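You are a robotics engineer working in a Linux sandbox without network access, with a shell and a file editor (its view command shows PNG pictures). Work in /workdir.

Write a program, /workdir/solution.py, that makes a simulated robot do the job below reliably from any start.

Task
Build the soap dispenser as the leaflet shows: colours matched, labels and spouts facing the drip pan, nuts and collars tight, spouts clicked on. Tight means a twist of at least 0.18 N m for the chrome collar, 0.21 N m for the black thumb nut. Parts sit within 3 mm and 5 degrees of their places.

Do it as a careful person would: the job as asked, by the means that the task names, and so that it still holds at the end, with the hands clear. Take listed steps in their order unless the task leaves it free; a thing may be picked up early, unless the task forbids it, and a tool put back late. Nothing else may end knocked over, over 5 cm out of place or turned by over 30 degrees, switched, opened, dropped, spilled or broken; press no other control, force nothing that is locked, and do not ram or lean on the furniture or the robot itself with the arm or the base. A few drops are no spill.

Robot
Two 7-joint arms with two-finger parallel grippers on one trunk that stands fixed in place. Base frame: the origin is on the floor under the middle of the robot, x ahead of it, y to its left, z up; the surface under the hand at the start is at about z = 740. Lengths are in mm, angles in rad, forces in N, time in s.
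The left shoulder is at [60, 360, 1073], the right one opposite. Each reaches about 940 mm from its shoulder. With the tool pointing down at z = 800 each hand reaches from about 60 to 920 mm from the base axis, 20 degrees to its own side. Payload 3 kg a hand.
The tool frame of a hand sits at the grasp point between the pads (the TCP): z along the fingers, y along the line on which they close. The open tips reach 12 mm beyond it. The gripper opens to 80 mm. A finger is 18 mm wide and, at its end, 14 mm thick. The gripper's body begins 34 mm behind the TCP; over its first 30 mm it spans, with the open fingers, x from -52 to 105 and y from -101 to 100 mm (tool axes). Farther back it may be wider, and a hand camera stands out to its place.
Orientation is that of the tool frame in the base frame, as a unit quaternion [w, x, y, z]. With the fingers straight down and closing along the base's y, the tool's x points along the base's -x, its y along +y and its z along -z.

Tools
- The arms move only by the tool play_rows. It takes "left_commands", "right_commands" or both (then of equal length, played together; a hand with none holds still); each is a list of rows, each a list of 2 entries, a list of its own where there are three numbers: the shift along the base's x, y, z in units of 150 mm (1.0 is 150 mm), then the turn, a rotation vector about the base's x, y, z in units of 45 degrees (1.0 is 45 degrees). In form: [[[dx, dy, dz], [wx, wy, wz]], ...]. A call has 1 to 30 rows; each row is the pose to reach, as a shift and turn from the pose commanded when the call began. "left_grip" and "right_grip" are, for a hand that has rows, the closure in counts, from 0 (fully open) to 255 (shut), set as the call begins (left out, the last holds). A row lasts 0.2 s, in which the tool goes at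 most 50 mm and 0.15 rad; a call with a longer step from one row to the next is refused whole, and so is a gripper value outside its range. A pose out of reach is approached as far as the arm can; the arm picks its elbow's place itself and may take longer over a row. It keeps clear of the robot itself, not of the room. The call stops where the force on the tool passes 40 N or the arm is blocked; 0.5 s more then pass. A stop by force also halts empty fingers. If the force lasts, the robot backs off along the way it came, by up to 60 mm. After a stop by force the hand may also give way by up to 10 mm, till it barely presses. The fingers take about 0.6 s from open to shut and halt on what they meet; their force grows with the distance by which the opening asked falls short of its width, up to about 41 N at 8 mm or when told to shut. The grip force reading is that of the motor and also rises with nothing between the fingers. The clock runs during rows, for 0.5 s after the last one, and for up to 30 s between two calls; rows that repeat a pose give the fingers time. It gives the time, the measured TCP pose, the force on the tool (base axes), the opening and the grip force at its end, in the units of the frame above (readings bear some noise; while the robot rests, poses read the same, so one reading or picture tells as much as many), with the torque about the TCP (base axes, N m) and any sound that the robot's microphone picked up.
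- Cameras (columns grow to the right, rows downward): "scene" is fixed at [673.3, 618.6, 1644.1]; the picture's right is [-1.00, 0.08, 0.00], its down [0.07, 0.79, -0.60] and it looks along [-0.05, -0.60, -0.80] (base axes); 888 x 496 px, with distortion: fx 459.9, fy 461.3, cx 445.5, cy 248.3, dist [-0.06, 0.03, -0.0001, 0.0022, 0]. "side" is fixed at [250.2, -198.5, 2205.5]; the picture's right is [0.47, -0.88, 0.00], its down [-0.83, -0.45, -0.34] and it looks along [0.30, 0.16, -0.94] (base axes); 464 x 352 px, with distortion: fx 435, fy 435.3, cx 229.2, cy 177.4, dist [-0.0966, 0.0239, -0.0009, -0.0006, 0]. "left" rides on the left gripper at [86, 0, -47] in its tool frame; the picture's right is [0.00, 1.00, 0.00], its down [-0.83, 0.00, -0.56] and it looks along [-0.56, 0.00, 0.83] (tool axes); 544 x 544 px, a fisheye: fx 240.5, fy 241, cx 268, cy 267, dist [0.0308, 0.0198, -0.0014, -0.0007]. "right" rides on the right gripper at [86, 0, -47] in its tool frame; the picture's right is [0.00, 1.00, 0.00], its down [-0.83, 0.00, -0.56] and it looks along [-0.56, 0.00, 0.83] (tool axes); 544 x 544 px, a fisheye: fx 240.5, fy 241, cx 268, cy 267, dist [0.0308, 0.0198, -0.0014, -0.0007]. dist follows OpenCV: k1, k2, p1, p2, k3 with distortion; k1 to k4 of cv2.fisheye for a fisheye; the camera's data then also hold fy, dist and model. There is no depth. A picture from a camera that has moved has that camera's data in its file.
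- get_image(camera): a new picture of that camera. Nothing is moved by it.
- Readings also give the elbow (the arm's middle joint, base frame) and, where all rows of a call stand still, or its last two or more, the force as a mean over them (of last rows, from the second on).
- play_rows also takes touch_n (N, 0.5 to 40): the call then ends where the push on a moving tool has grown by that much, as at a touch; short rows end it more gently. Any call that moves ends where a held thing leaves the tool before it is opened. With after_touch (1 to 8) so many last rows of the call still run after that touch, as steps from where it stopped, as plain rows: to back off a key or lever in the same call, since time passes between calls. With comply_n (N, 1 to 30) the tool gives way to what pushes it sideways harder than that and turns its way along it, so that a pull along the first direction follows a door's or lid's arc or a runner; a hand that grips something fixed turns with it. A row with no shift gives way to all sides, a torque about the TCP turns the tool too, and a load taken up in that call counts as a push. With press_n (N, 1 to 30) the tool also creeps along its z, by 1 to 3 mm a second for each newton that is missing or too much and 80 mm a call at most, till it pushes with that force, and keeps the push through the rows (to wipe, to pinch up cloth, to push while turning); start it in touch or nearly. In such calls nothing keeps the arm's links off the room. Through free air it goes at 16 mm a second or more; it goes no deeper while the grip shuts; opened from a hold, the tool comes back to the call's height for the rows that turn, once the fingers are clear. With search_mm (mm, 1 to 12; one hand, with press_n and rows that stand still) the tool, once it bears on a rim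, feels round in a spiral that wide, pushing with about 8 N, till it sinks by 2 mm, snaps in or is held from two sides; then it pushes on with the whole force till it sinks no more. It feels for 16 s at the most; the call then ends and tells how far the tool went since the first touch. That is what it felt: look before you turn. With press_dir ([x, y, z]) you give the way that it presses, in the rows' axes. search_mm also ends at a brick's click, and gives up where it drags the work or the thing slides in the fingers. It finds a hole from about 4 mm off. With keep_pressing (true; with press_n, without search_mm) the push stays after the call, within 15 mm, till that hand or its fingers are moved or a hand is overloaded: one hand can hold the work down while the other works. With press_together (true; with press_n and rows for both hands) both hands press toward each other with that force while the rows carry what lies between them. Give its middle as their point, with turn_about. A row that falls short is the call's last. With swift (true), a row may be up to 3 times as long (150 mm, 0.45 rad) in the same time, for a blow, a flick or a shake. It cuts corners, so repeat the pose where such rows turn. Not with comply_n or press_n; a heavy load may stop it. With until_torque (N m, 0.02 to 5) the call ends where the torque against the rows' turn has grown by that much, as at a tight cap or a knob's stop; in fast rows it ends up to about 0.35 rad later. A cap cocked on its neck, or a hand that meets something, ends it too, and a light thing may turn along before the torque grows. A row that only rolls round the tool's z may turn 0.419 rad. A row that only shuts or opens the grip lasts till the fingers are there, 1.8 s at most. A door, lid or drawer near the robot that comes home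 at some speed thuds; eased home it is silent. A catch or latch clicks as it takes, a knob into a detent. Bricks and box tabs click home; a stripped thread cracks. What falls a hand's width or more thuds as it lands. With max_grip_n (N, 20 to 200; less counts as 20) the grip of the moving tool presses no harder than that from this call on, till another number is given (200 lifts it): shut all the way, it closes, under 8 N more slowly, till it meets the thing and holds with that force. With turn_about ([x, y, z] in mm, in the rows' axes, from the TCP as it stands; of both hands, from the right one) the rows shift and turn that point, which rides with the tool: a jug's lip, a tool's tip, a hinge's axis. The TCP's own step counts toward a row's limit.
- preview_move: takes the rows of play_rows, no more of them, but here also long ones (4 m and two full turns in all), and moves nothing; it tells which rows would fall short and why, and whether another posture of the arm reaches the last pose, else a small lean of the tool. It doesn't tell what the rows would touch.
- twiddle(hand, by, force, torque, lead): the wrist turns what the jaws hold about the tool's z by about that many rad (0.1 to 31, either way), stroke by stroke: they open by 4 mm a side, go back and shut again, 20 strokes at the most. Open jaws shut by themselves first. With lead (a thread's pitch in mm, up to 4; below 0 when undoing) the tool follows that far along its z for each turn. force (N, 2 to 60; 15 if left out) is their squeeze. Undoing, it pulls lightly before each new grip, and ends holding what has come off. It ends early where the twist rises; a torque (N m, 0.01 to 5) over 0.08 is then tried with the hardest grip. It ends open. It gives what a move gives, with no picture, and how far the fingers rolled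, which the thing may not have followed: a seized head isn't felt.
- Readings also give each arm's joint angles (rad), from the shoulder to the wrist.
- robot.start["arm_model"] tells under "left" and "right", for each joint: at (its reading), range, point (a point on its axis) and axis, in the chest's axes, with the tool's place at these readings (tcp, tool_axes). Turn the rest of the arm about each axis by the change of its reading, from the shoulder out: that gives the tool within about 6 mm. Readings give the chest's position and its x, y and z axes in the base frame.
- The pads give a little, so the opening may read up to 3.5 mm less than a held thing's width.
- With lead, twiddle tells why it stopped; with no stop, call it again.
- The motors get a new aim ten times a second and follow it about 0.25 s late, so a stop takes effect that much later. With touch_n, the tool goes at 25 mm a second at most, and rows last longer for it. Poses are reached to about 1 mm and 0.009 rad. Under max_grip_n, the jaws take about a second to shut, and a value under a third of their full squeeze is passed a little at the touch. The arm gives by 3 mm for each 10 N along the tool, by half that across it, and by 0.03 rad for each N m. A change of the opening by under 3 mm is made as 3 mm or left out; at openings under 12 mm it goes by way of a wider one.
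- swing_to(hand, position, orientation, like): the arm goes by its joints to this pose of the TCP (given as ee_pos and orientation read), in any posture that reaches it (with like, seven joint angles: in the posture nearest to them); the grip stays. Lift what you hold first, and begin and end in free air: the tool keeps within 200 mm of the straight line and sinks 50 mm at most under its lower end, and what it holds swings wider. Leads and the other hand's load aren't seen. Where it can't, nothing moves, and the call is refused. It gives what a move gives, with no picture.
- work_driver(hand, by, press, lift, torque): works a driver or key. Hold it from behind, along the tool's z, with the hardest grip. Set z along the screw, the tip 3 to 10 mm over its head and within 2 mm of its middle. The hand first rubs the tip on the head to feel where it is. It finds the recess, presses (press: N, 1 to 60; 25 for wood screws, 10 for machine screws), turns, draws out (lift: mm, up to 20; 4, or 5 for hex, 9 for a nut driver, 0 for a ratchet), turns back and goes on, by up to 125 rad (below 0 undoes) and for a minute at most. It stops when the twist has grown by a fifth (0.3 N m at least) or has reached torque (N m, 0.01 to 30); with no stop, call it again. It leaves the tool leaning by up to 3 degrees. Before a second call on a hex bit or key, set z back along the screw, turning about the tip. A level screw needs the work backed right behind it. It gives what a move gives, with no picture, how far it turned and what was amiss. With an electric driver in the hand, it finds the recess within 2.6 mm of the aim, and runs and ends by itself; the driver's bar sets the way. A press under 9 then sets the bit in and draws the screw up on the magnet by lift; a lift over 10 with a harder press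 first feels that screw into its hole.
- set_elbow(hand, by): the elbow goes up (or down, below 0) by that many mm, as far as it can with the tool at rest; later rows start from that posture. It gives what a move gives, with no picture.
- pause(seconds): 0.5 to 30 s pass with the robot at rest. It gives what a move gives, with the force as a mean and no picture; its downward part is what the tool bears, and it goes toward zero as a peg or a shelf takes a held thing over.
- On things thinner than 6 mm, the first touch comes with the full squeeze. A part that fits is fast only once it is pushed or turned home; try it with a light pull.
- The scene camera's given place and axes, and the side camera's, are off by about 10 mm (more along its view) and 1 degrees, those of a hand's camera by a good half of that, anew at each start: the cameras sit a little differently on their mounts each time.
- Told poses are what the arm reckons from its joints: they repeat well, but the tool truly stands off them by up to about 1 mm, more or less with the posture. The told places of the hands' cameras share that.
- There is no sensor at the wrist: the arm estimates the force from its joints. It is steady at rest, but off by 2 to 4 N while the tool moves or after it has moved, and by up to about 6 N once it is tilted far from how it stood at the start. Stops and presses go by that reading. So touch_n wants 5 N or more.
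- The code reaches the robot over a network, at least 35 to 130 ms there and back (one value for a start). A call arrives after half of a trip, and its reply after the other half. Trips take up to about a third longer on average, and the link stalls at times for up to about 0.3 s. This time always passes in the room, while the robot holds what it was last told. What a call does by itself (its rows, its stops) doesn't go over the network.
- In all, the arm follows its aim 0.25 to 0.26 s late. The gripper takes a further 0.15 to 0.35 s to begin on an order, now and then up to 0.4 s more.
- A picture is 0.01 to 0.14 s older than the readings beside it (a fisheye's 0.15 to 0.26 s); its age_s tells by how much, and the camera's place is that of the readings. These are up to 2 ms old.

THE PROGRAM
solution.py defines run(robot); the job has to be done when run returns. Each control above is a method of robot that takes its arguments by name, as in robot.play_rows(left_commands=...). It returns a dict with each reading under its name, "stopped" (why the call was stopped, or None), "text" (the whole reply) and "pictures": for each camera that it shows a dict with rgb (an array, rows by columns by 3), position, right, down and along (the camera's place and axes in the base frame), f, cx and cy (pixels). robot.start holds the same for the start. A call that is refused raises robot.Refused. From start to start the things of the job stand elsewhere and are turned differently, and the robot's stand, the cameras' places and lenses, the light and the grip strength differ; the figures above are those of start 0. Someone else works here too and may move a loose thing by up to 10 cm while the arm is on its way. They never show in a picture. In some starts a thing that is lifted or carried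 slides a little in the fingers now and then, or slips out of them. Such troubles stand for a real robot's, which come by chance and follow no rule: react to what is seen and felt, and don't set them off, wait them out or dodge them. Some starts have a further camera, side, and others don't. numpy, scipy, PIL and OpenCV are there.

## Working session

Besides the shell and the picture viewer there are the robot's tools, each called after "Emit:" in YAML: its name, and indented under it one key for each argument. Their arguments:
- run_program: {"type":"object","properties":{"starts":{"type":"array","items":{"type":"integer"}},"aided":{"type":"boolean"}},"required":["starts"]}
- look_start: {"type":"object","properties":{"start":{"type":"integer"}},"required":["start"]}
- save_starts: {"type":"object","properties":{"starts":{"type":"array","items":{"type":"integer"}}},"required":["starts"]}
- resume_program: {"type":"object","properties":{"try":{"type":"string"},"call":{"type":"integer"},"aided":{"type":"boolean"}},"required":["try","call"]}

Start 0 reads:
t: 0.0
left_ee_pos: [581.1, 326.5, 1015.5]
left_orientation: [0.0, 0.0, 1.0, 0.0]
left_wrist_force: [0.0, 0.0, 0.0]
left_ft_torque: [0.0, 0.0, 0.0]
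left_finger_gap: 80.0
left_finger_force: 0.1
left_joint angles: [0.049, -0.01, 0.016, 2.234, 0.0, 0.918, 0.065]
left_elbow: [138.8, 355.1, 1390.2]
right_ee_pos: [634.4, -144.7, 1091.7]
right_orientation: [0.0, -0.001, 1.0, 0.0]
right_wrist_force: [0.0, 0.0, 0.0]
right_ft_torque: [0.0, 0.0, 0.0]
right_finger_gap: 80.0
right_finger_force: 0.1
right_joint angles: [0.269, 0.185, 0.098, 1.777, -0.019, 1.182, 0.37]
right_elbow: [191.9, -315.1, 1367.9]
chest position: [-0.1, -0.2, 1072.9]
chest axes: [[1.0, 0.0, 0.0], [0.0, 1.0, 0.0], [0.0, 0.0, 1.0]]
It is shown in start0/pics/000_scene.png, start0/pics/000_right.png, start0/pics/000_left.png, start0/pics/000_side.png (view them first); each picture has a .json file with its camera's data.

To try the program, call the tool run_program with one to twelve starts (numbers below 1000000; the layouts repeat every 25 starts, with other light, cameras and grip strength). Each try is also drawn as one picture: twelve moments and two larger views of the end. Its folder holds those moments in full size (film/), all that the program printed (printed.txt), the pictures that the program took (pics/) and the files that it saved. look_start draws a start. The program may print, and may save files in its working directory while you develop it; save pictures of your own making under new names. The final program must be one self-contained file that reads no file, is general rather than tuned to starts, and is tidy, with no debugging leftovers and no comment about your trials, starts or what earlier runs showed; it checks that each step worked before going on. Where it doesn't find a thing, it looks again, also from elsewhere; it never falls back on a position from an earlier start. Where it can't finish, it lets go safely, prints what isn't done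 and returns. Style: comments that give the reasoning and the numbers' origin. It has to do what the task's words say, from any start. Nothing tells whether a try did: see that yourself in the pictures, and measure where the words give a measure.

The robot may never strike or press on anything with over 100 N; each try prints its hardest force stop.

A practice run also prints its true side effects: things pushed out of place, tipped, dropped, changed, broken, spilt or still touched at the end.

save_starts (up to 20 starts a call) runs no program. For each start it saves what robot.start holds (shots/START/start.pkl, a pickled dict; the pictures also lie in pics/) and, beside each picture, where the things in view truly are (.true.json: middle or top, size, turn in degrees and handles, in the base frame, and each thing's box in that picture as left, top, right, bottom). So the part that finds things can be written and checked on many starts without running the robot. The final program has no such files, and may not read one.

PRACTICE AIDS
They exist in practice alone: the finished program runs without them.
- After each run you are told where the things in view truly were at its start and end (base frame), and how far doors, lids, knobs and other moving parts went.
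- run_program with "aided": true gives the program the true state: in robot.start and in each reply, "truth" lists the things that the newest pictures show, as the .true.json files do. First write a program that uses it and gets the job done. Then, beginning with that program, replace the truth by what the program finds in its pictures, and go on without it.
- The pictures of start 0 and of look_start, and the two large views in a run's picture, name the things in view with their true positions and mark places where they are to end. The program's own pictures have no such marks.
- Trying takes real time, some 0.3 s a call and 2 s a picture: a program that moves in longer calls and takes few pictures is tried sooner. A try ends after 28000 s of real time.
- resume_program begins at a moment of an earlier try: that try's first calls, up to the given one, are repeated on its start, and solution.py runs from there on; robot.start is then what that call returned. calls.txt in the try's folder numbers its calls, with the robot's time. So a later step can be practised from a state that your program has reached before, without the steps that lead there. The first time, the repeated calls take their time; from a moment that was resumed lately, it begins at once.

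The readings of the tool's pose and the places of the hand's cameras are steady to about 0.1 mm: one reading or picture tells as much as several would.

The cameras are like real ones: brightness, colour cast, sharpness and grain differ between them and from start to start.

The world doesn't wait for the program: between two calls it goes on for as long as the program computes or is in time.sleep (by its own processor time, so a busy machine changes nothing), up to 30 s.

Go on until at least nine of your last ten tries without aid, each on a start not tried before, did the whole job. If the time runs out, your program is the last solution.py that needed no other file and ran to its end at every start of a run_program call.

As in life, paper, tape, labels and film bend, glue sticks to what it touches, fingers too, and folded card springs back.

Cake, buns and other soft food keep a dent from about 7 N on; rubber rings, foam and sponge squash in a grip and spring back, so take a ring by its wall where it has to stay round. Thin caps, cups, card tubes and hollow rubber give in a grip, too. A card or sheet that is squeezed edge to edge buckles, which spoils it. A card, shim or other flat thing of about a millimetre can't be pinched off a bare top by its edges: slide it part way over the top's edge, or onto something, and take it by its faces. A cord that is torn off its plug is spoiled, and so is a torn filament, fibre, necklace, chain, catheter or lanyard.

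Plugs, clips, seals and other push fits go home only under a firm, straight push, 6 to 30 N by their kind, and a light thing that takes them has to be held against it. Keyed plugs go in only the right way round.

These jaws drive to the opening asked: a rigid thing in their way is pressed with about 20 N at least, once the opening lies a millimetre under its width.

```bash
cd /workdir; ls -laR . | head -50; for f in start0/pics/*.json; do echo $f; cat $f; echo; done; nproc; free -g; python3 -c "import cv2, scipy, numpy; print(cv2.__version__, scipy.__version__, numpy.__version__)"
```

```text
.:
total 16
drwxr-xr-x  4 agent agent 4096 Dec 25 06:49 .
drwxr-xr-x 22 root  root  4096 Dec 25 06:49 ..
drwxr-xr-x  2 agent agent 4096 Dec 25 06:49 pics
drwxr-xr-x  3 agent agent 4096 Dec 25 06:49 start0

./pics:
total 8
drwxr-xr-x 2 agent agent 4096 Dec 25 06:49 .
drwxr-xr-x 4 agent agent 4096 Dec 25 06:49 ..

./start0:
total 12
drwxr-xr-x 3 agent agent 4096 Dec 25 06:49 .
drwxr-xr-x 4 agent agent 4096 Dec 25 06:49 ..
drwxr-xr-x 2 agent agent 4096 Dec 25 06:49 pics

./start0/pics:
total 1528
drwxr-xr-x 2 agent agent   4096 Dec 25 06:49 .
drwxr-xr-x 3 agent agent   4096 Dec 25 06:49 ..
-rw-r--r-- 1 agent agent    266 Jan  1  1970 000_left.json
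-rw-r--r-- 1 agent agent 379691 Jan  1  1970 000_left.png
-rw-r--r-- 1 agent agent    271 Jan  1  1970 000_right.json
-rw-r--r-- 1 agent agent 383553 Jan  1  1970 000_right.png
-rw-r--r-- 1 agent agent    270 Jan  1  1970 000_scene.json
-rw-r--r-- 1 agent agent 537273 Jan  1  1970 000_scene.png
-rw-r--r-- 1 agent agent    276 Jan  1  1970 000_side.json
-rw-r--r-- 1 agent agent 229613 Jan  1  1970 000_side.png
start0/pics/000_left.json
{"position": [495.5, 328.2, 1063.1], "right": [-0.0, 1.0, 0.0001], "down": [0.8265, -0.0001, 0.563], "along": [0.563, 0.0002, -0.8265], "f": 240.5, "cx": 268.0, "cy": 267.0, "fy": 241.0, "dist": [0.0308, 0.0198, -0.0014, -0.0007], "model": "fisheye", "age_s": 0.208}
start0/pics/000_right.json
{"position": [548.6, -144.8, 1138.9], "right": [-0.001, 1.0, -0.0006], "down": [0.8269, 0.0012, 0.5623], "along": [0.5623, 0.0002, -0.8269], "f": 240.5, "cx": 268.0, "cy": 267.0, "fy": 241.0, "dist": [0.0308, 0.0198, -0.0014, -0.0007], "model": "fisheye", "age_s": 0.203}
start0/pics/000_scene.json
{"position": [673.3, 618.6, 1644.1], "right": [-0.9965, 0.084, 0.0], "down": [0.0669, 0.7935, -0.6049], "along": [-0.0508, -0.6028, -0.7963], "f": 459.9, "cx": 445.5, "cy": 248.3, "fy": 461.3, "dist": [-0.06, 0.03, -0.0001, 0.0022, 0], "model": "radial", "age_s": 0.034}
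start0/pics/000_side.json
{"position": [250.2, -198.5, 2205.5], "right": [0.474, -0.8805, 0.0], "down": [-0.8273, -0.4454, -0.3422], "along": [0.3013, 0.1622, -0.9396], "f": 435.0, "cx": 229.2, "cy": 177.4, "fy": 435.3, "dist": [-0.0966, 0.0239, -0.0009, -0.0006, 0], "model": "radial", "age_s": 0.051}
2
               total        used        free      shared  buff/cache   available
Mem:               3           0           3           0           0           3
Swap:              0           0           0
4.12.0 1.16.1 2.3.5
```

View /workdir/start0/pics/000_scene.png

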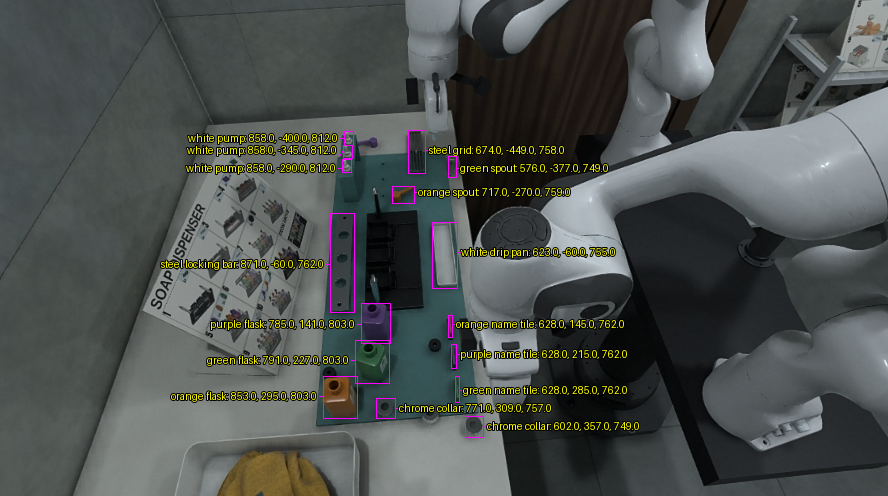

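View /workdir/start0/pics/000_right.png

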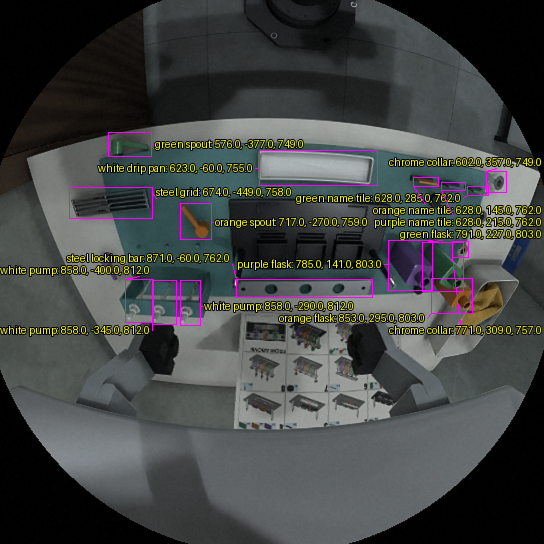

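View /workdir/start0/pics/000_left.png

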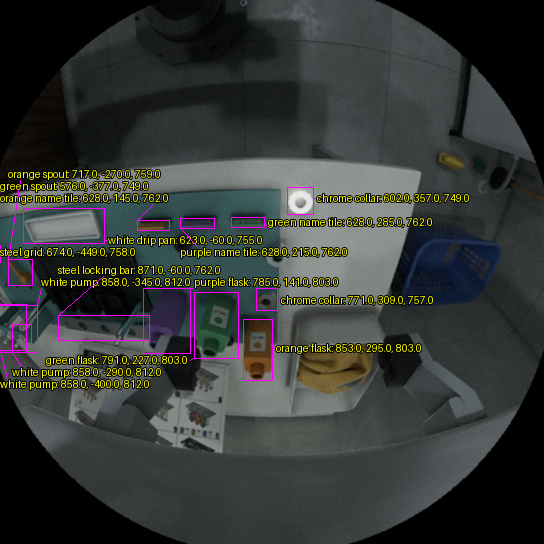

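View /workdir/start0/pics/000_side.png

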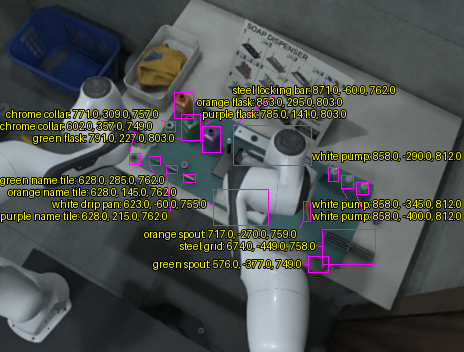

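Emit:
save_starts:
  starts: [0,1,2,3,4,5,6,7,8,9,10,11]

```text
shots/0: start.pkl, pics/000_scene.true.json, pics/000_right.true.json, pics/000_left.true.json, pics/000_side.true.json
shots/1: start.pkl, pics/000_scene.true.json, pics/000_right.true.json, pics/000_left.true.json, pics/000_side.true.json
shots/2: start.pkl, pics/000_scene.true.json, pics/000_right.true.json, pics/000_left.true.json, pics/000_side.true.json
shots/3: start.pkl, pics/000_scene.true.json, pics/000_right.true.json, pics/000_left.true.json, pics/000_side.true.json
shots/4: start.pkl, pics/000_scene.true.json, pics/000_right.true.json, pics/000_left.true.json, pics/000_side.true.json
shots/5: start.pkl, pics/000_scene.true.json, pics/000_right.true.json, pics/000_left.true.json, pics/000_side.true.json
shots/6: start.pkl, pics/000_scene.true.json, pics/000_right.true.json, pics/000_left.true.json, pics/000_side.true.json
shots/7: start.pkl, pics/000_scene.true.json, pics/000_right.true.json, pics/000_left.true.json, pics/000_side.true.json
shots/8: start.pkl, pics/000_scene.true.json, pics/000_right.true.json, pics/000_left.true.json, pics/000_side.true.json
shots/9: start.pkl, pics/000_scene.true.json, pics/000_right.true.json, pics/000_left.true.json, pics/000_side.true.json
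shots/10: start.pkl, pics/000_scene.true.json, pics/000_right.true.json, pics/000_left.true.json, pics/000_side.true.json
shots/11: start.pkl, pics/000_scene.true.json, pics/000_right.true.json, pics/000_left.true.json, pics/000_side.true.json
```

```bash
cd /workdir; ls -R shots/0; python3 -c "
import pickle,json
s=pickle.load(open('shots/0/start.pkl','rb'))
for k,v in s.items():
    if k=='pictures':
        for c,p in v.items(): print(c,{a:(b if a!='rgb' else b.shape) for a,b in p.items()})
    else: print(k,repr(v))
"; for c in scene right left side; do echo $c; cat shots/0/pics/000_$c.true.json; echo; done
```

```text
shots/0:
pics
start.pkl

shots/0/pics:
000_left.json
000_left.png
000_left.true.json
000_right.json
000_right.png
000_right.true.json
000_scene.json
000_scene.png
000_scene.true.json
000_side.json
000_side.png
000_side.true.json
stopped None
text 't: 0.0\nleft_ee_pos: [581.1, 326.5, 1015.5]\nleft_orientation: [0.0, 0.0, 1.0, 0.0]\nleft_wrist_force: [0.0, 0.0, 0.0]\nleft_ft_torque: [0.0, 0.0, 0.0]\nleft_finger_gap: 80.0\nleft_finger_force: 0.1\nleft_joint angles: [0.049, -0.01, 0.016, 2.234, 0.0, 0.918, 0.065]\nleft_elbow: [138.8, 355.1, 1390.2]\nright_ee_pos: [634.4, -144.7, 1091.7]\nright_orientation: [0.0, -0.001, 1.0, 0.0]\nright_wrist_force: [0.0, 0.0, 0.0]\nright_ft_torque: [0.0, 0.0, 0.0]\nright_finger_gap: 80.0\nright_finger_force: 0.1\nright_joint angles: [0.269, 0.185, 0.098, 1.777, -0.019, 1.182, 0.37]\nright_elbow: [191.9, -315.1, 1367.9]\nchest position: [-0.1, -0.2, 1072.9]\nchest axes: [[1.0, 0.0, 0.0], [0.0, 1.0, 0.0], [0.0, 0.0, 1.0]]'
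t 0.0
left_ee_pos [581.1, 326.5, 1015.5]
left_orientation [0.0, 0.0, 1.0, 0.0]
left_wrist_force [0.0, 0.0, 0.0]
left_ft_torque [0.0, 0.0, 0.0]
left_finger_gap 80.0
left_finger_force 0.1
left_joint angles [0.049, -0.01, 0.016, 2.234, 0.0, 0.918, 0.065]
left_elbow [138.8, 355.1, 1390.2]
right_ee_pos [634.4, -144.7, 1091.7]
right_orientation [0.0, -0.001, 1.0, 0.0]
right_wrist_force [0.0, 0.0, 0.0]
right_ft_torque [0.0, 0.0, 0.0]
right_finger_gap 80.0
right_finger_force 0.1
right_joint angles [0.269, 0.185, 0.098, 1.777, -0.019, 1.182, 0.37]
right_elbow [191.9, -315.1, 1367.9]
chest position [-0.1, -0.2, 1072.9]
chest axes [[1.0, 0.0, 0.0], [0.0, 1.0, 0.0], [0.0, 0.0, 1.0]]
scene {'position': array([ 673.3,  618.6, 1644.1]), 'right': array([-0.9965,  0.084 ,  0.    ]), 'down': array([ 0.0669,  0.7935, -0.6049]), 'along': array([-0.0508, -0.6028, -0.7963]), 'f': 459.9, 'cx': 445.5, 'cy': 248.3, 'fy': 461.3, 'dist': array([-0.06  ,  0.03  , -0.0001,  0.0022,  0.    ]), 'model': 'radial', 'age_s': 0.034, 'rgb': (496, 888, 3)}
right {'position': array([ 548.6, -144.8, 1138.9]), 'right': array([-1.e-03,  1.e+00, -6.e-04]), 'down': array([0.8269, 0.0012, 0.5623]), 'along': array([ 5.623e-01,  2.000e-04, -8.269e-01]), 'f': 240.5, 'cx': 268.0, 'cy': 267.0, 'fy': 241.0, 'dist': array([ 0.0308,  0.0198, -0.0014, -0.0007]), 'model': 'fisheye', 'age_s': 0.203, 'rgb': (544, 544, 3)}
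left {'position': array([ 495.5,  328.2, 1063.1]), 'right': array([-0.e+00,  1.e+00,  1.e-04]), 'down': array([ 8.265e-01, -1.000e-04,  5.630e-01]), 'along': array([ 5.630e-01,  2.000e-04, -8.265e-01]), 'f': 240.5, 'cx': 268.0, 'cy': 267.0, 'fy': 241.0, 'dist': array([ 0.0308,  0.0198, -0.0014, -0.0007]), 'model': 'fisheye', 'age_s': 0.208, 'rgb': (544, 544, 3)}
side {'position': array([ 250.2, -198.5, 2205.5]), 'right': array([ 0.474 , -0.8805,  0.    ]), 'down': array([-0.8273, -0.4454, -0.3422]), 'along': array([ 0.3013,  0.1622, -0.9396]), 'f': 435.0, 'cx': 229.2, 'cy': 177.4, 'fy': 435.3, 'dist': array([-0.0966,  0.0239, -0.0009, -0.0006,  0.    ]), 'model': 'radial', 'age_s': 0.051, 'rgb': (352, 464, 3)}
arm_model {'left': {'at': [0.04887, -0.01134, 0.01501, 2.23455, 0.00017, 0.91822, 0.06405], 'range': [[-2.86234, 2.86234], [-1.72788, 1.72788], [-2.86234, 2.86234], [0.10472, 3.03687], [-2.86234, 2.86234], [-0.57596, 3.12414], [-3.64774, 2.07694]], 'point': [[60.0, 360.0, 0.0], [60.0, 360.0, 0.0], [56.4, 360.2, 316.0], [138.8, 354.9, 316.9], [493.3, 332.2, 149.3], [493.3, 332.2, 149.3], [581.1, 326.6, 42.4]], 'axis': [[0.0, 0.0, -1.0], [0.0488, 0.9988, 0.0], [0.0113, -0.0006, -0.9999], [0.0639, 0.998, 0.0002], [-0.793, 0.0507, 0.6071], [0.0638, 0.998, 0.0], [-0.0002, 0.0, 1.0]], 'slides': [False, False, False, False, False, False, False], 'tcp': [581.1, 326.6, -57.6], 'tool_axes': [[-1.0, -0.0003, -0.0002], [-0.0003, 1.0, 0.0], [0.0002, 0.0, -1.0]]}, 'right': {'at': [0.26808, 0.185, 0.09774, 1.77657, -0.01972, 1.18176, 0.37036], 'range': [[-2.86234, 2.86234], [-1.72788, 1.72788], [-2.86234, 2.86234], [0.10472, 3.03687], [-2.86234, 2.86234], [-0.57596, 3.12414], [-3.64774, 2.07694]], 'point': [[60.0, -360.0, 0.0], [60.0, -360.0, 0.0], [116.1, -344.6, 310.6], [191.8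, -315.5, 295.5], [552.5, -176.6, 225.8], [552.5, -176.6, 225.8], [634.4, -144.7, 118.8]], 'axis': [[0.0, 0.0, 1.0], [-0.2648, 0.9643, 0.0], [0.1774, 0.0487, 0.9829], [-0.3561, 0.9343, 0.018], [0.8618, 0.3358, -0.3801], [-0.3631, 0.9317, -0.0003], [-0.0007, -0.0006, -1.0]], 'slides': [False, False, False, False, False, False, False], 'tcp': [634.4, -144.8, 18.8], 'tool_axes': [[-1.0, -0.0013, 0.0007], [-0.0013, 1.0, -0.0006], [-0.0007, -0.0006, -1.0]]}}
scene
{"time_s": 0.0, "things": [{"name": "white drip pan", "centre": [623.0, -60.0, 755.0], "size": [190.0, 47.0, 14.0], "yaw": -90.0, "tilt": 0, "foot_top_z": [748.0, 762.0], "box": [432, 222, 457, 288]}, {"name": "steel grid", "centre": [674.0, -449.0, 758.0], "size": [182.0, 39.0, 20.0], "yaw": -89.0, "tilt": 0, "foot_top_z": [748.0, 768.0], "box": [408, 130, 425, 173]}, {"name": "green flask", "centre": [791.0, 227.0, 803.0], "size": [48.0, 48.0, 111.0], "yaw": -113.0, "tilt": 0, "foot_top_z": [748.0, 859.0], "box": [355, 340, 389, 383]}, {"name": "green name tile", "centre": [628.0, 285.0, 762.0], "size": [44.0, 4.0, 28.0], "yaw": -90.0, "tilt": 0, "foot_top_z": [748.0, 776.0], "box": [455, 376, 459, 402]}, {"name": "white pump", "centre": [858.0, -290.0, 812.0], "size": [24.0, 24.0, 121.0], "yaw": -90.0, "tilt": 0, "foot_top_z": [752.0, 873.0], "box": [342, 159, 351, 172]}, {"name": "orange flask", "centre": [853.0, 295.0, 803.0], "size": [48.0, 48.0, 111.0], "yaw": -90.0, "tilt": 0, "foot_top_z": [748.0, 859.0], "box": [323, 376, 357, 418]}, {"name": "orange name tile", "centre": [628.0, 145.0, 762.0], "size": [44.0, 4.0, 28.0], "yaw": -90.0, "tilt": 0, "foot_top_z": [748.0, 776.0], "box": [448, 315, 452, 337]}, {"name": "white pump", "centre": [858.0, -345.0, 812.0], "size": [24.0, 24.0, 121.0], "yaw": -90.0, "tilt":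 0, "foot_top_z": [752.0, 873.0], "box": [343, 145, 352, 158]}, {"name": "purple flask", "centre": [785.0, 141.0, 803.0], "size": [48.0, 48.0, 111.0], "yaw": 82.0, "tilt": 0, "foot_top_z": [748.0, 859.0], "box": [361, 303, 390, 343]}, {"name": "purple name tile", "centre": [628.0, 215.0, 762.0], "size": [44.0, 4.0, 28.0], "yaw": -90.0, "tilt": 0, "foot_top_z": [748.0, 776.0], "box": [451, 344, 456, 368]}, {"name": "white pump", "centre": [858.0, -400.0, 812.0], "size": [24.0, 24.0, 121.0], "yaw": -90.0, "tilt": 0, "foot_top_z": [752.0, 873.0], "box": [344, 131, 353, 145]}, {"name": "steel locking bar", "centre": [871.0, -60.0, 762.0], "size": [290.0, 42.0, 5.0], "yaw": -90.0, "tilt": 0, "foot_top_z": [760.0, 765.0], "box": [330, 213, 354, 312]}, {"name": "chrome collar", "centre": [602.0, 357.0, 749.0], "size": [34.0, 34.0, 18.0], "yaw": 118.0, "tilt": 0, "foot_top_z": [740.0, 758.0], "box": [465, 416, 483, 437]}, {"name": "green spout", "centre": [576.0, -377.0, 749.0], "size": [24.0, 70.0, 23.0], "yaw": -104.0, "tilt": 90, "foot_top_z": [732.0, 765.0], "box": [448, 156, 456, 177]}, {"name": "chrome collar", "centre": [771.0, 309.0, 757.0], "size": [34.0, 34.0, 18.0], "yaw": 61.0, "tilt": 0, "foot_top_z": [748.0, 766.0], "box": [376, 398, 395, 418]}, {"name": "orange spout", "centre": [717.0, -270.0, 759.0], "size": [24.0, 70.0, 23.0], "yaw": -57.0, "tilt": 0, "foot_top_z": [748.0, 771.0], "box": [392, 186, 414, 203]}]}
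right
{"time_s": 0.0, "things": [{"name": "white drip pan", "centre": [623.0, -60.0, 755.0], "size": [190.0, 47.0, 14.0], "yaw": -90.0, "tilt": 0, "foot_top_z": [748.0, 762.0], "box": [259, 150, 377, 185]}, {"name": "steel grid", "centre": [674.0, -449.0, 758.0], "size": [182.0, 39.0, 20.0], "yaw": -89.0, "tilt": 0, "foot_top_z": [748.0, 768.0], "box": [69, 187, 152, 218]}, {"name": "green flask", "centre": [791.0, 227.0, 803.0], "size": [48.0, 48.0, 111.0], "yaw": -113.0, "tilt": 0, "foot_top_z": [748.0, 859.0], "box": [422, 242, 463, 291]}, {"name": "green name tile", "centre": [628.0, 285.0, 762.0], "size": [44.0, 4.0, 28.0], "yaw": -90.0, "tilt": 0, "foot_top_z": [748.0, 776.0], "box": [467, 186, 488, 195]}, {"name": "white pump", "centre": [858.0, -290.0, 812.0], "size": [24.0, 24.0, 121.0], "yaw": -90.0, "tilt": 0, "foot_top_z": [752.0, 873.0], "box": [180, 280, 200, 325]}, {"name": "orange flask", "centre": [853.0, 295.0, 803.0], "size": [48.0, 48.0, 111.0], "yaw": -90.0, "tilt": 0, "foot_top_z": [748.0, 859.0], "box": [431, 278, 472, 313]}, {"name": "orange name tile", "centre": [628.0, 145.0, 762.0], "size": [44.0, 4.0, 28.0], "yaw": -90.0, "tilt": 0, "foot_top_z": [748.0, 776.0], "box": [413, 177, 438, 186]}, {"name": "white pump", "centre": [858.0, -345.0, 812.0], "size": [24.0, 24.0, 121.0], "yaw": -90.0, "tilt": 0, "foot_top_z": [752.0, 873.0], "box": [152, 280, 176, 324]}, {"name": "purple flask", "centre": [785.0, 141.0, 803.0], "size": [48.0, 48.0, 111.0], "yaw": 82.0, "tilt": 0, "foot_top_z": [748.0, 859.0], "box": [388, 240, 432, 290]}, {"name": "purple name tile", "centre": [628.0, 215.0, 762.0], "size": [44.0, 4.0, 28.0], "yaw": -90.0, "tilt": 0, "foot_top_z": [748.0, 776.0], "box": [441, 182, 465, 190]}, {"name": "white pump", "centre": [858.0, -400.0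, 812.0], "size": [24.0, 24.0, 121.0], "yaw": -90.0, "tilt": 0, "foot_top_z": [752.0, 873.0], "box": [125, 279, 153, 322]}, {"name": "steel locking bar", "centre": [871.0, -60.0, 762.0], "size": [290.0, 42.0, 5.0], "yaw": -90.0, "tilt": 0, "foot_top_z": [760.0, 765.0], "box": [236, 279, 372, 297]}, {"name": "chrome collar", "centre": [602.0, 357.0, 749.0], "size": [34.0, 34.0, 18.0], "yaw": 118.0, "tilt": 0, "foot_top_z": [740.0, 758.0], "box": [486, 171, 506, 192]}, {"name": "green spout", "centre": [576.0, -377.0, 749.0], "size": [24.0, 70.0, 23.0], "yaw": -104.0, "tilt": 90, "foot_top_z": [732.0, 765.0], "box": [108, 132, 151, 156]}, {"name": "chrome collar", "centre": [771.0, 309.0, 757.0], "size": [34.0, 34.0, 18.0], "yaw": 61.0, "tilt": 0, "foot_top_z": [748.0, 766.0], "box": [452, 241, 468, 257]}, {"name": "orange spout", "centre": [717.0, -270.0, 759.0], "size": [24.0, 70.0, 23.0], "yaw": -57.0, "tilt": 0, "foot_top_z": [748.0, 771.0], "box": [180, 203, 211, 239]}]}
left
{"time_s": 0.0, "things": [{"name": "white drip pan", "centre": [623.0, -60.0, 755.0], "size": [190.0, 47.0, 14.0], "yaw": -90.0, "tilt": 0, "foot_top_z": [748.0, 762.0], "box": [23, 208, 104, 243]}, {"name": "steel grid", "centre": [674.0, -449.0, 758.0], "size": [182.0, 39.0, 20.0], "yaw": -89.0, "tilt": 0, "foot_top_z": [748.0, 768.0], "box": [-23, 245, 0, 262]}, {"name": "green flask", "centre": [791.0, 227.0, 803.0], "size": [48.0, 48.0, 111.0], "yaw": -113.0, "tilt": 0, "foot_top_z": [748.0, 859.0], "box": [194, 292, 238, 358]}, {"name": "green name tile", "centre": [628.0, 285.0, 762.0], "size": [44.0, 4.0, 28.0], "yaw": -90.0, "tilt": 0, "foot_top_z": [748.0, 776.0], "box": [231, 217, 264, 227]}, {"name": "white pump", "centre": [858.0, -290.0, 812.0], "size": [24.0, 24.0, 121.0], "yaw":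 -90.0, "tilt": 0, "foot_top_z": [752.0, 873.0], "box": [12, 324, 31, 352]}, {"name": "orange flask", "centre": [853.0, 295.0, 803.0], "size": [48.0, 48.0, 111.0], "yaw": -90.0, "tilt": 0, "foot_top_z": [748.0, 859.0], "box": [243, 319, 272, 380]}, {"name": "orange name tile", "centre": [628.0, 145.0, 762.0], "size": [44.0, 4.0, 28.0], "yaw": -90.0, "tilt": 0, "foot_top_z": [748.0, 776.0], "box": [137, 220, 169, 230]}, {"name": "white pump", "centre": [858.0, -345.0, 812.0], "size": [24.0, 24.0, 121.0], "yaw": -90.0, "tilt": 0, "foot_top_z": [752.0, 873.0], "box": [-1, 305, 37, 352]}, {"name": "purple flask", "centre": [785.0, 141.0, 803.0], "size": [48.0, 48.0, 111.0], "yaw": 82.0, "tilt": 0, "foot_top_z": [748.0, 859.0], "box": [143, 288, 190, 353]}, {"name": "purple name tile", "centre": [628.0, 215.0, 762.0], "size": [44.0, 4.0, 28.0], "yaw": -90.0, "tilt": 0, "foot_top_z": [748.0, 776.0], "box": [180, 218, 214, 228]}, {"name": "white pump", "centre": [858.0, -400.0, 812.0], "size": [24.0, 24.0, 121.0], "yaw": -90.0, "tilt": 0, "foot_top_z": [752.0, 873.0], "box": [-11, 304, 26, 350]}, {"name": "steel locking bar", "centre": [871.0, -60.0, 762.0], "size": [290.0, 42.0, 5.0], "yaw": -90.0, "tilt": 0, "foot_top_z": [760.0, 765.0], "box": [58, 315, 149, 340]}, {"name": "chrome collar", "centre": [602.0, 357.0, 749.0], "size": [34.0, 34.0, 18.0], "yaw": 118.0, "tilt": 0, "foot_top_z": [740.0, 758.0], "box": [287, 187, 313, 214]}, {"name": "green spout", "centre": [576.0, -377.0, 749.0], "size": [24.0, 70.0, 23.0], "yaw": -104.0, "tilt": 90, "foot_top_z": [732.0, 765.0], "box": [-21, 214, -14, 221]}, {"name": "chrome collar", "centre": [771.0, 309.0, 757.0], "size": [34.0, 34.0, 18.0], "yaw": 61.0, "tilt": 0, "foot_top_z": [748.0, 766.0], "box": [256, 288, 277, 310]}, {"name":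 "orange spout", "centre": [717.0, -270.0, 759.0], "size": [24.0, 70.0, 23.0], "yaw": -57.0, "tilt": 0, "foot_top_z": [748.0, 771.0], "box": [8, 259, 32, 285]}]}
side
{"time_s": 0.0, "things": [{"name": "white drip pan", "centre": [623.0, -60.0, 755.0], "size": [190.0, 47.0, 14.0], "yaw": -90.0, "tilt": 0, "foot_top_z": [748.0, 762.0], "box": [213, 189, 268, 225]}, {"name": "steel grid", "centre": [674.0, -449.0, 758.0], "size": [182.0, 39.0, 20.0], "yaw": -89.0, "tilt": 0, "foot_top_z": [748.0, 768.0], "box": [322, 229, 375, 264]}, {"name": "green flask", "centre": [791.0, 227.0, 803.0], "size": [48.0, 48.0, 111.0], "yaw": -113.0, "tilt": 0, "foot_top_z": [748.0, 859.0], "box": [181, 114, 200, 140]}, {"name": "green name tile", "centre": [628.0, 285.0, 762.0], "size": [44.0, 4.0, 28.0], "yaw": -90.0, "tilt": 0, "foot_top_z": [748.0, 776.0], "box": [149, 156, 160, 165]}, {"name": "white pump", "centre": [858.0, -290.0, 812.0], "size": [24.0, 24.0, 121.0], "yaw": -90.0, "tilt": 0, "foot_top_z": [752.0, 873.0], "box": [328, 167, 338, 181]}, {"name": "orange flask", "centre": [853.0, 295.0, 803.0], "size": [48.0, 48.0, 111.0], "yaw": -90.0, "tilt": 0, "foot_top_z": [748.0, 859.0], "box": [174, 92, 193, 118]}, {"name": "orange name tile", "centre": [628.0, 145.0, 762.0], "size": [44.0, 4.0, 28.0], "yaw": -90.0, "tilt": 0, "foot_top_z": [748.0, 776.0], "box": [183, 174, 195, 182]}, {"name": "white pump", "centre": [858.0, -345.0, 812.0], "size": [24.0, 24.0, 121.0], "yaw": -90.0, "tilt": 0, "foot_top_z": [752.0, 873.0], "box": [341, 175, 353, 188]}, {"name": "purple flask", "centre": [785.0, 141.0, 803.0], "size": [48.0, 48.0, 111.0], "yaw": 82.0, "tilt": 0, "foot_top_z": [748.0, 859.0], "box": [202, 126, 220, 152]}, {"name": "purple name tile", "centre": [628.0, 215.0, 762.0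], "size": [44.0, 4.0, 28.0], "yaw": -90.0, "tilt": 0, "foot_top_z": [748.0, 776.0], "box": [166, 165, 177, 173]}, {"name": "white pump", "centre": [858.0, -400.0, 812.0], "size": [24.0, 24.0, 121.0], "yaw": -90.0, "tilt": 0, "foot_top_z": [752.0, 873.0], "box": [356, 182, 368, 194]}, {"name": "steel locking bar", "centre": [871.0, -60.0, 762.0], "size": [290.0, 42.0, 5.0], "yaw": -90.0, "tilt": 0, "foot_top_z": [760.0, 765.0], "box": [233, 125, 311, 165]}, {"name": "chrome collar", "centre": [602.0, 357.0, 749.0], "size": [34.0, 34.0, 18.0], "yaw": 118.0, "tilt": 0, "foot_top_z": [740.0, 758.0], "box": [129, 153, 140, 164]}, {"name": "green spout", "centre": [576.0, -377.0, 749.0], "size": [24.0, 70.0, 23.0], "yaw": -104.0, "tilt": 90, "foot_top_z": [732.0, 765.0], "box": [308, 256, 328, 272]}, {"name": "chrome collar", "centre": [771.0, 309.0, 757.0], "size": [34.0, 34.0, 18.0], "yaw": 61.0, "tilt": 0, "foot_top_z": [748.0, 766.0], "box": [165, 121, 175, 131]}, {"name": "orange spout", "centre": [717.0, -270.0, 759.0], "size": [24.0, 70.0, 23.0], "yaw": -57.0, "tilt": 0, "foot_top_z": [748.0, 771.0], "box": [303, 201, 310, 221]}]}
```

Emit:
save_starts:
  starts: [12,13,14,15,16,17,18,19,20,21,22,23,24]

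```text
shots/12: start.pkl, pics/000_scene.true.json, pics/000_right.true.json, pics/000_left.true.json, pics/000_side.true.json
shots/13: start.pkl, pics/000_scene.true.json, pics/000_right.true.json, pics/000_left.true.json, pics/000_side.true.json
shots/14: start.pkl, pics/000_scene.true.json, pics/000_right.true.json, pics/000_left.true.json, pics/000_side.true.json
shots/15: start.pkl, pics/000_scene.true.json, pics/000_right.true.json, pics/000_left.true.json, pics/000_side.true.json
shots/16: start.pkl, pics/000_scene.true.json, pics/000_right.true.json, pics/000_left.true.json, pics/000_side.true.json
shots/17: start.pkl, pics/000_scene.true.json, pics/000_right.true.json, pics/000_left.true.json, pics/000_side.true.json
shots/18: start.pkl, pics/000_scene.true.json, pics/000_right.true.json, pics/000_left.true.json, pics/000_side.true.json
shots/19: start.pkl, pics/000_scene.true.json, pics/000_right.true.json, pics/000_left.true.json, pics/000_side.true.json
shots/20: start.pkl, pics/000_scene.true.json, pics/000_right.true.json, pics/000_left.true.json, pics/000_side.true.json
shots/21: start.pkl, pics/000_scene.true.json, pics/000_right.true.json, pics/000_left.true.json, pics/000_side.true.json
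shots/22: start.pkl, pics/000_scene.true.json, pics/000_right.true.json, pics/000_left.true.json, pics/000_side.true.json
shots/23: start.pkl, pics/000_scene.true.json, pics/000_right.true.json, pics/000_left.true.json, pics/000_side.true.json
shots/24: start.pkl, pics/000_scene.true.json, pics/000_right.true.json, pics/000_left.true.json, pics/000_side.true.json
```

```bash
cd /workdir; mkdir -p v; python3 -c "
import pickle,cv2,numpy as np
s=pickle.load(open('shots/0/start.pkl','rb'))
im=s['pictures']['scene']['rgb'][100:460,130:520,::-1]
cv2.imwrite('v/a.png',cv2.resize(im,None,fx=3.2,fy=3.2,interpolation=cv2.INTER_CUBIC))
im=s['pictures']['right']['rgb'][100:440,30:530,::-1]
cv2.imwrite('v/b.png',cv2.resize(im,None,fx=3,fy=3,interpolation=cv2.INTER_CUBIC))
"
```

```text
(no output)
```

View /workdir/v/a.png

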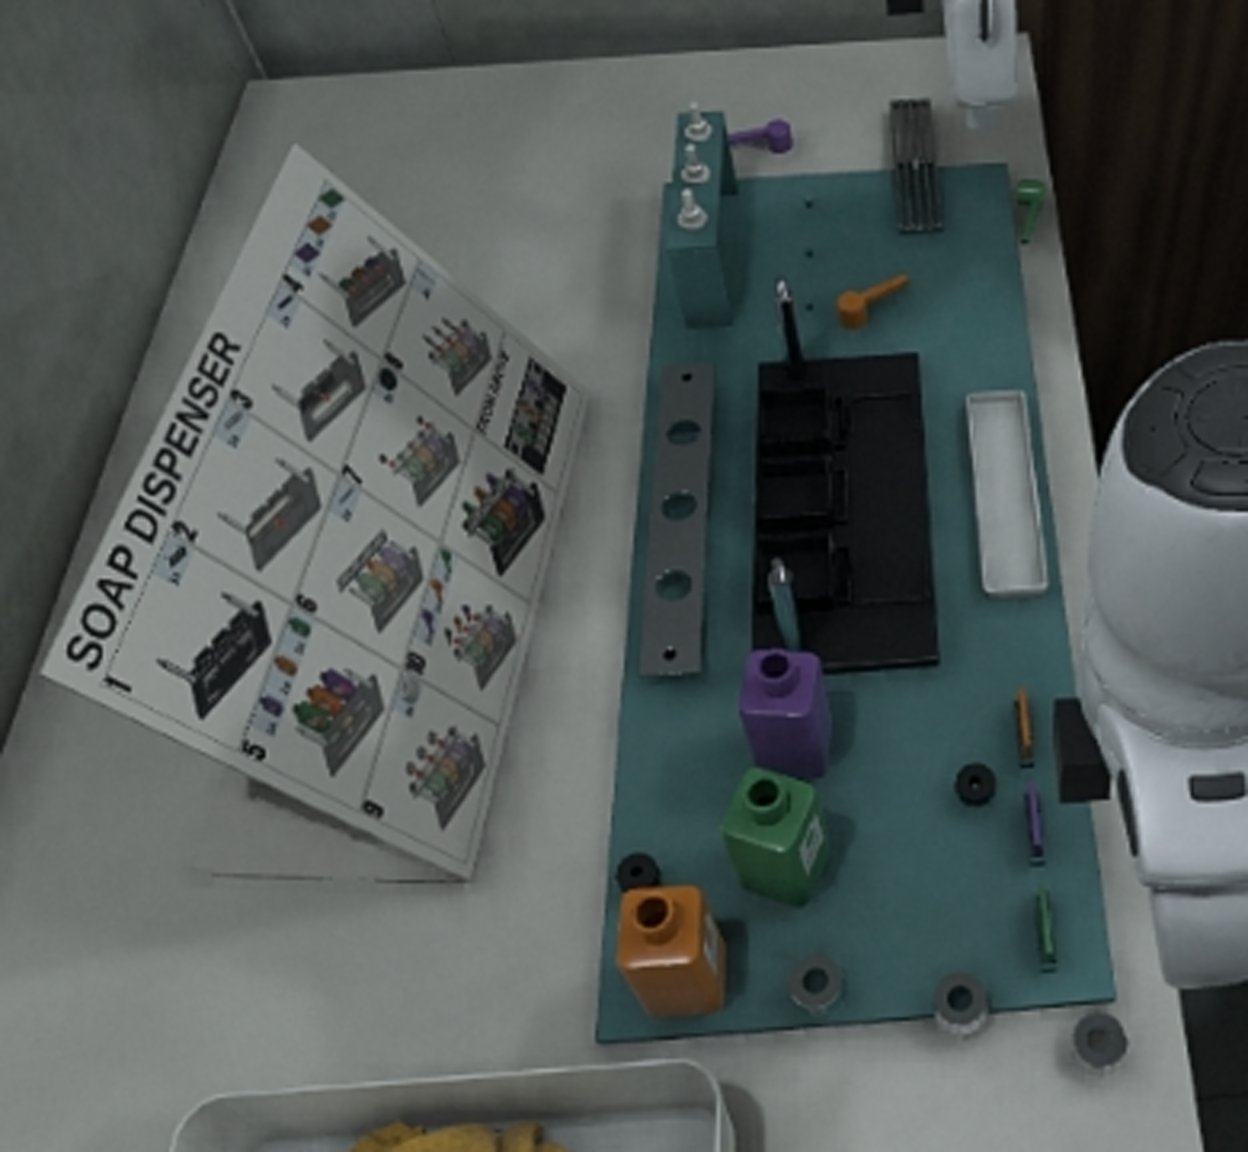

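View /workdir/v/b.png

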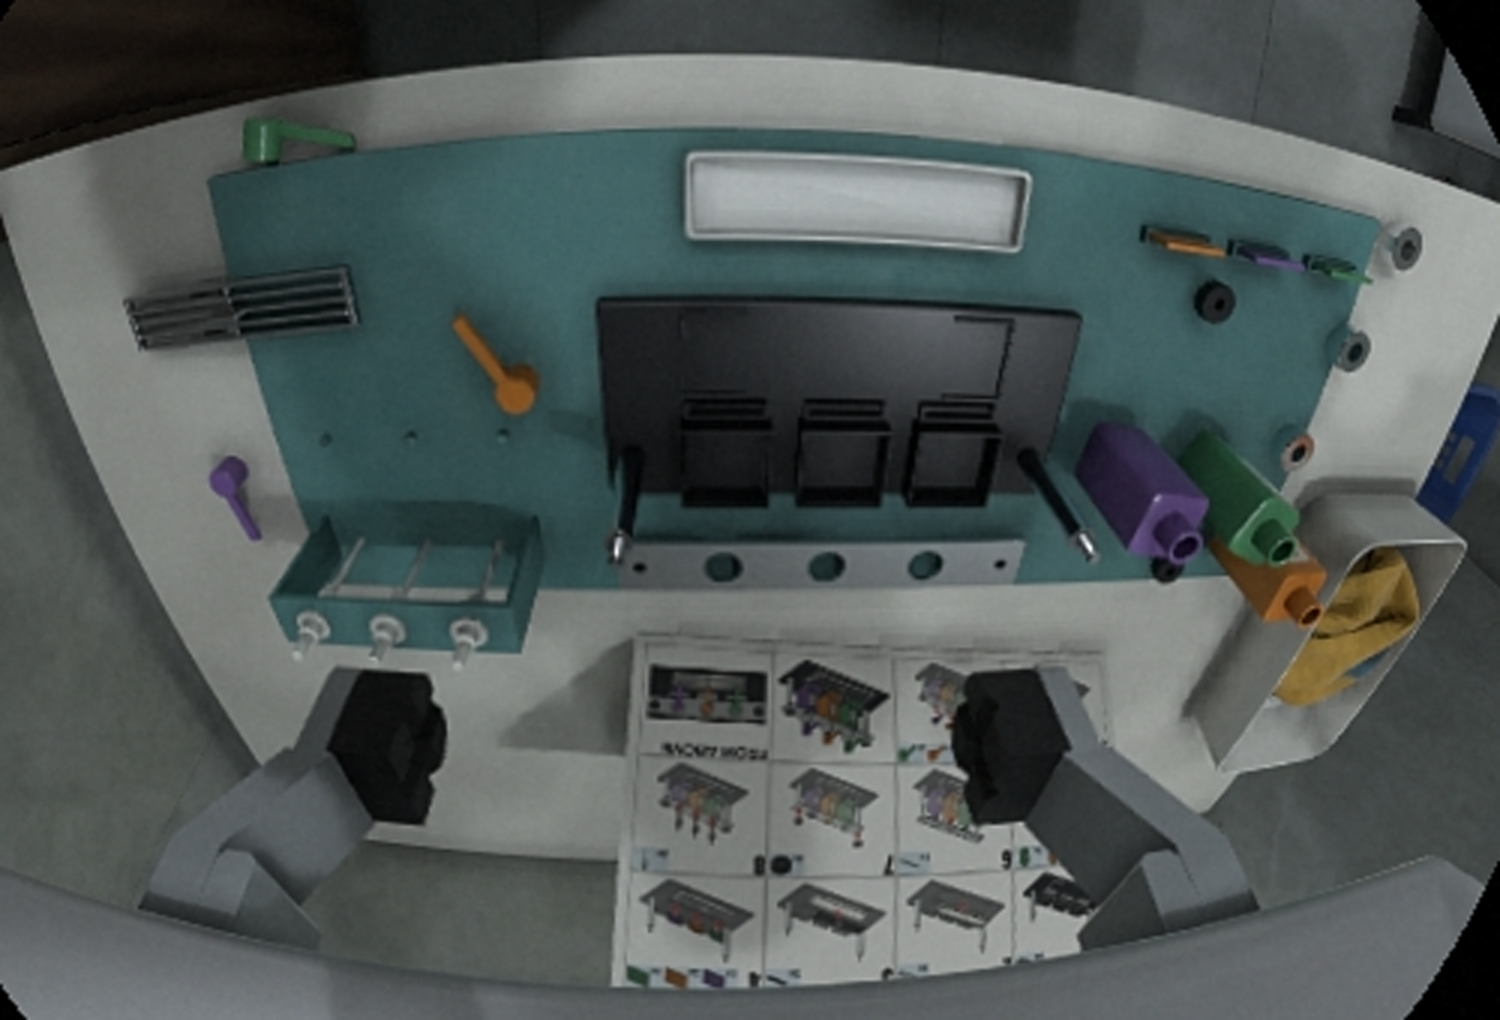

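```bash
cd /workdir; cat > mont.py <<'E'
import pickle,cv2,numpy as np
for g in range(5):
    ims=[]
    for i in range(g*6,min(g*6+6,25)):
        s=pickle.load(open(f'shots/{i}/start.pkl','rb'))
        im=s['pictures']['scene']['rgb'][:,:,::-1].copy()
        cv2.putText(im,str(i),(10,30),0,1,(0,255,255),2)
        ims.append(im)
    while len(ims)<6: ims.append(np.zeros_like(ims[0]))
    print([i.shape for i in ims])
    cv2.imwrite(f'v/m{g}.png',np.vstack([np.hstack(ims[k:k+2]) for k in (0,2,4)]))
E
python3 mont.py
```

```text
[(496, 888, 3), (496, 888, 3), (496, 888, 3), (496, 888, 3), (496, 888, 3), (496, 888, 3)]
[(496, 888, 3), (496, 888, 3), (496, 888, 3), (496, 888, 3), (496, 888, 3), (496, 888, 3)]
[(496, 888, 3), (496, 888, 3), (496, 888, 3), (496, 888, 3), (496, 888, 3), (496, 888, 3)]
[(496, 888, 3), (496, 888, 3), (496, 888, 3), (496, 888, 3), (496, 888, 3), (496, 888, 3)]
[(496, 888, 3), (496, 888, 3), (496, 888, 3), (496, 888, 3), (496, 888, 3), (496, 888, 3)]
```

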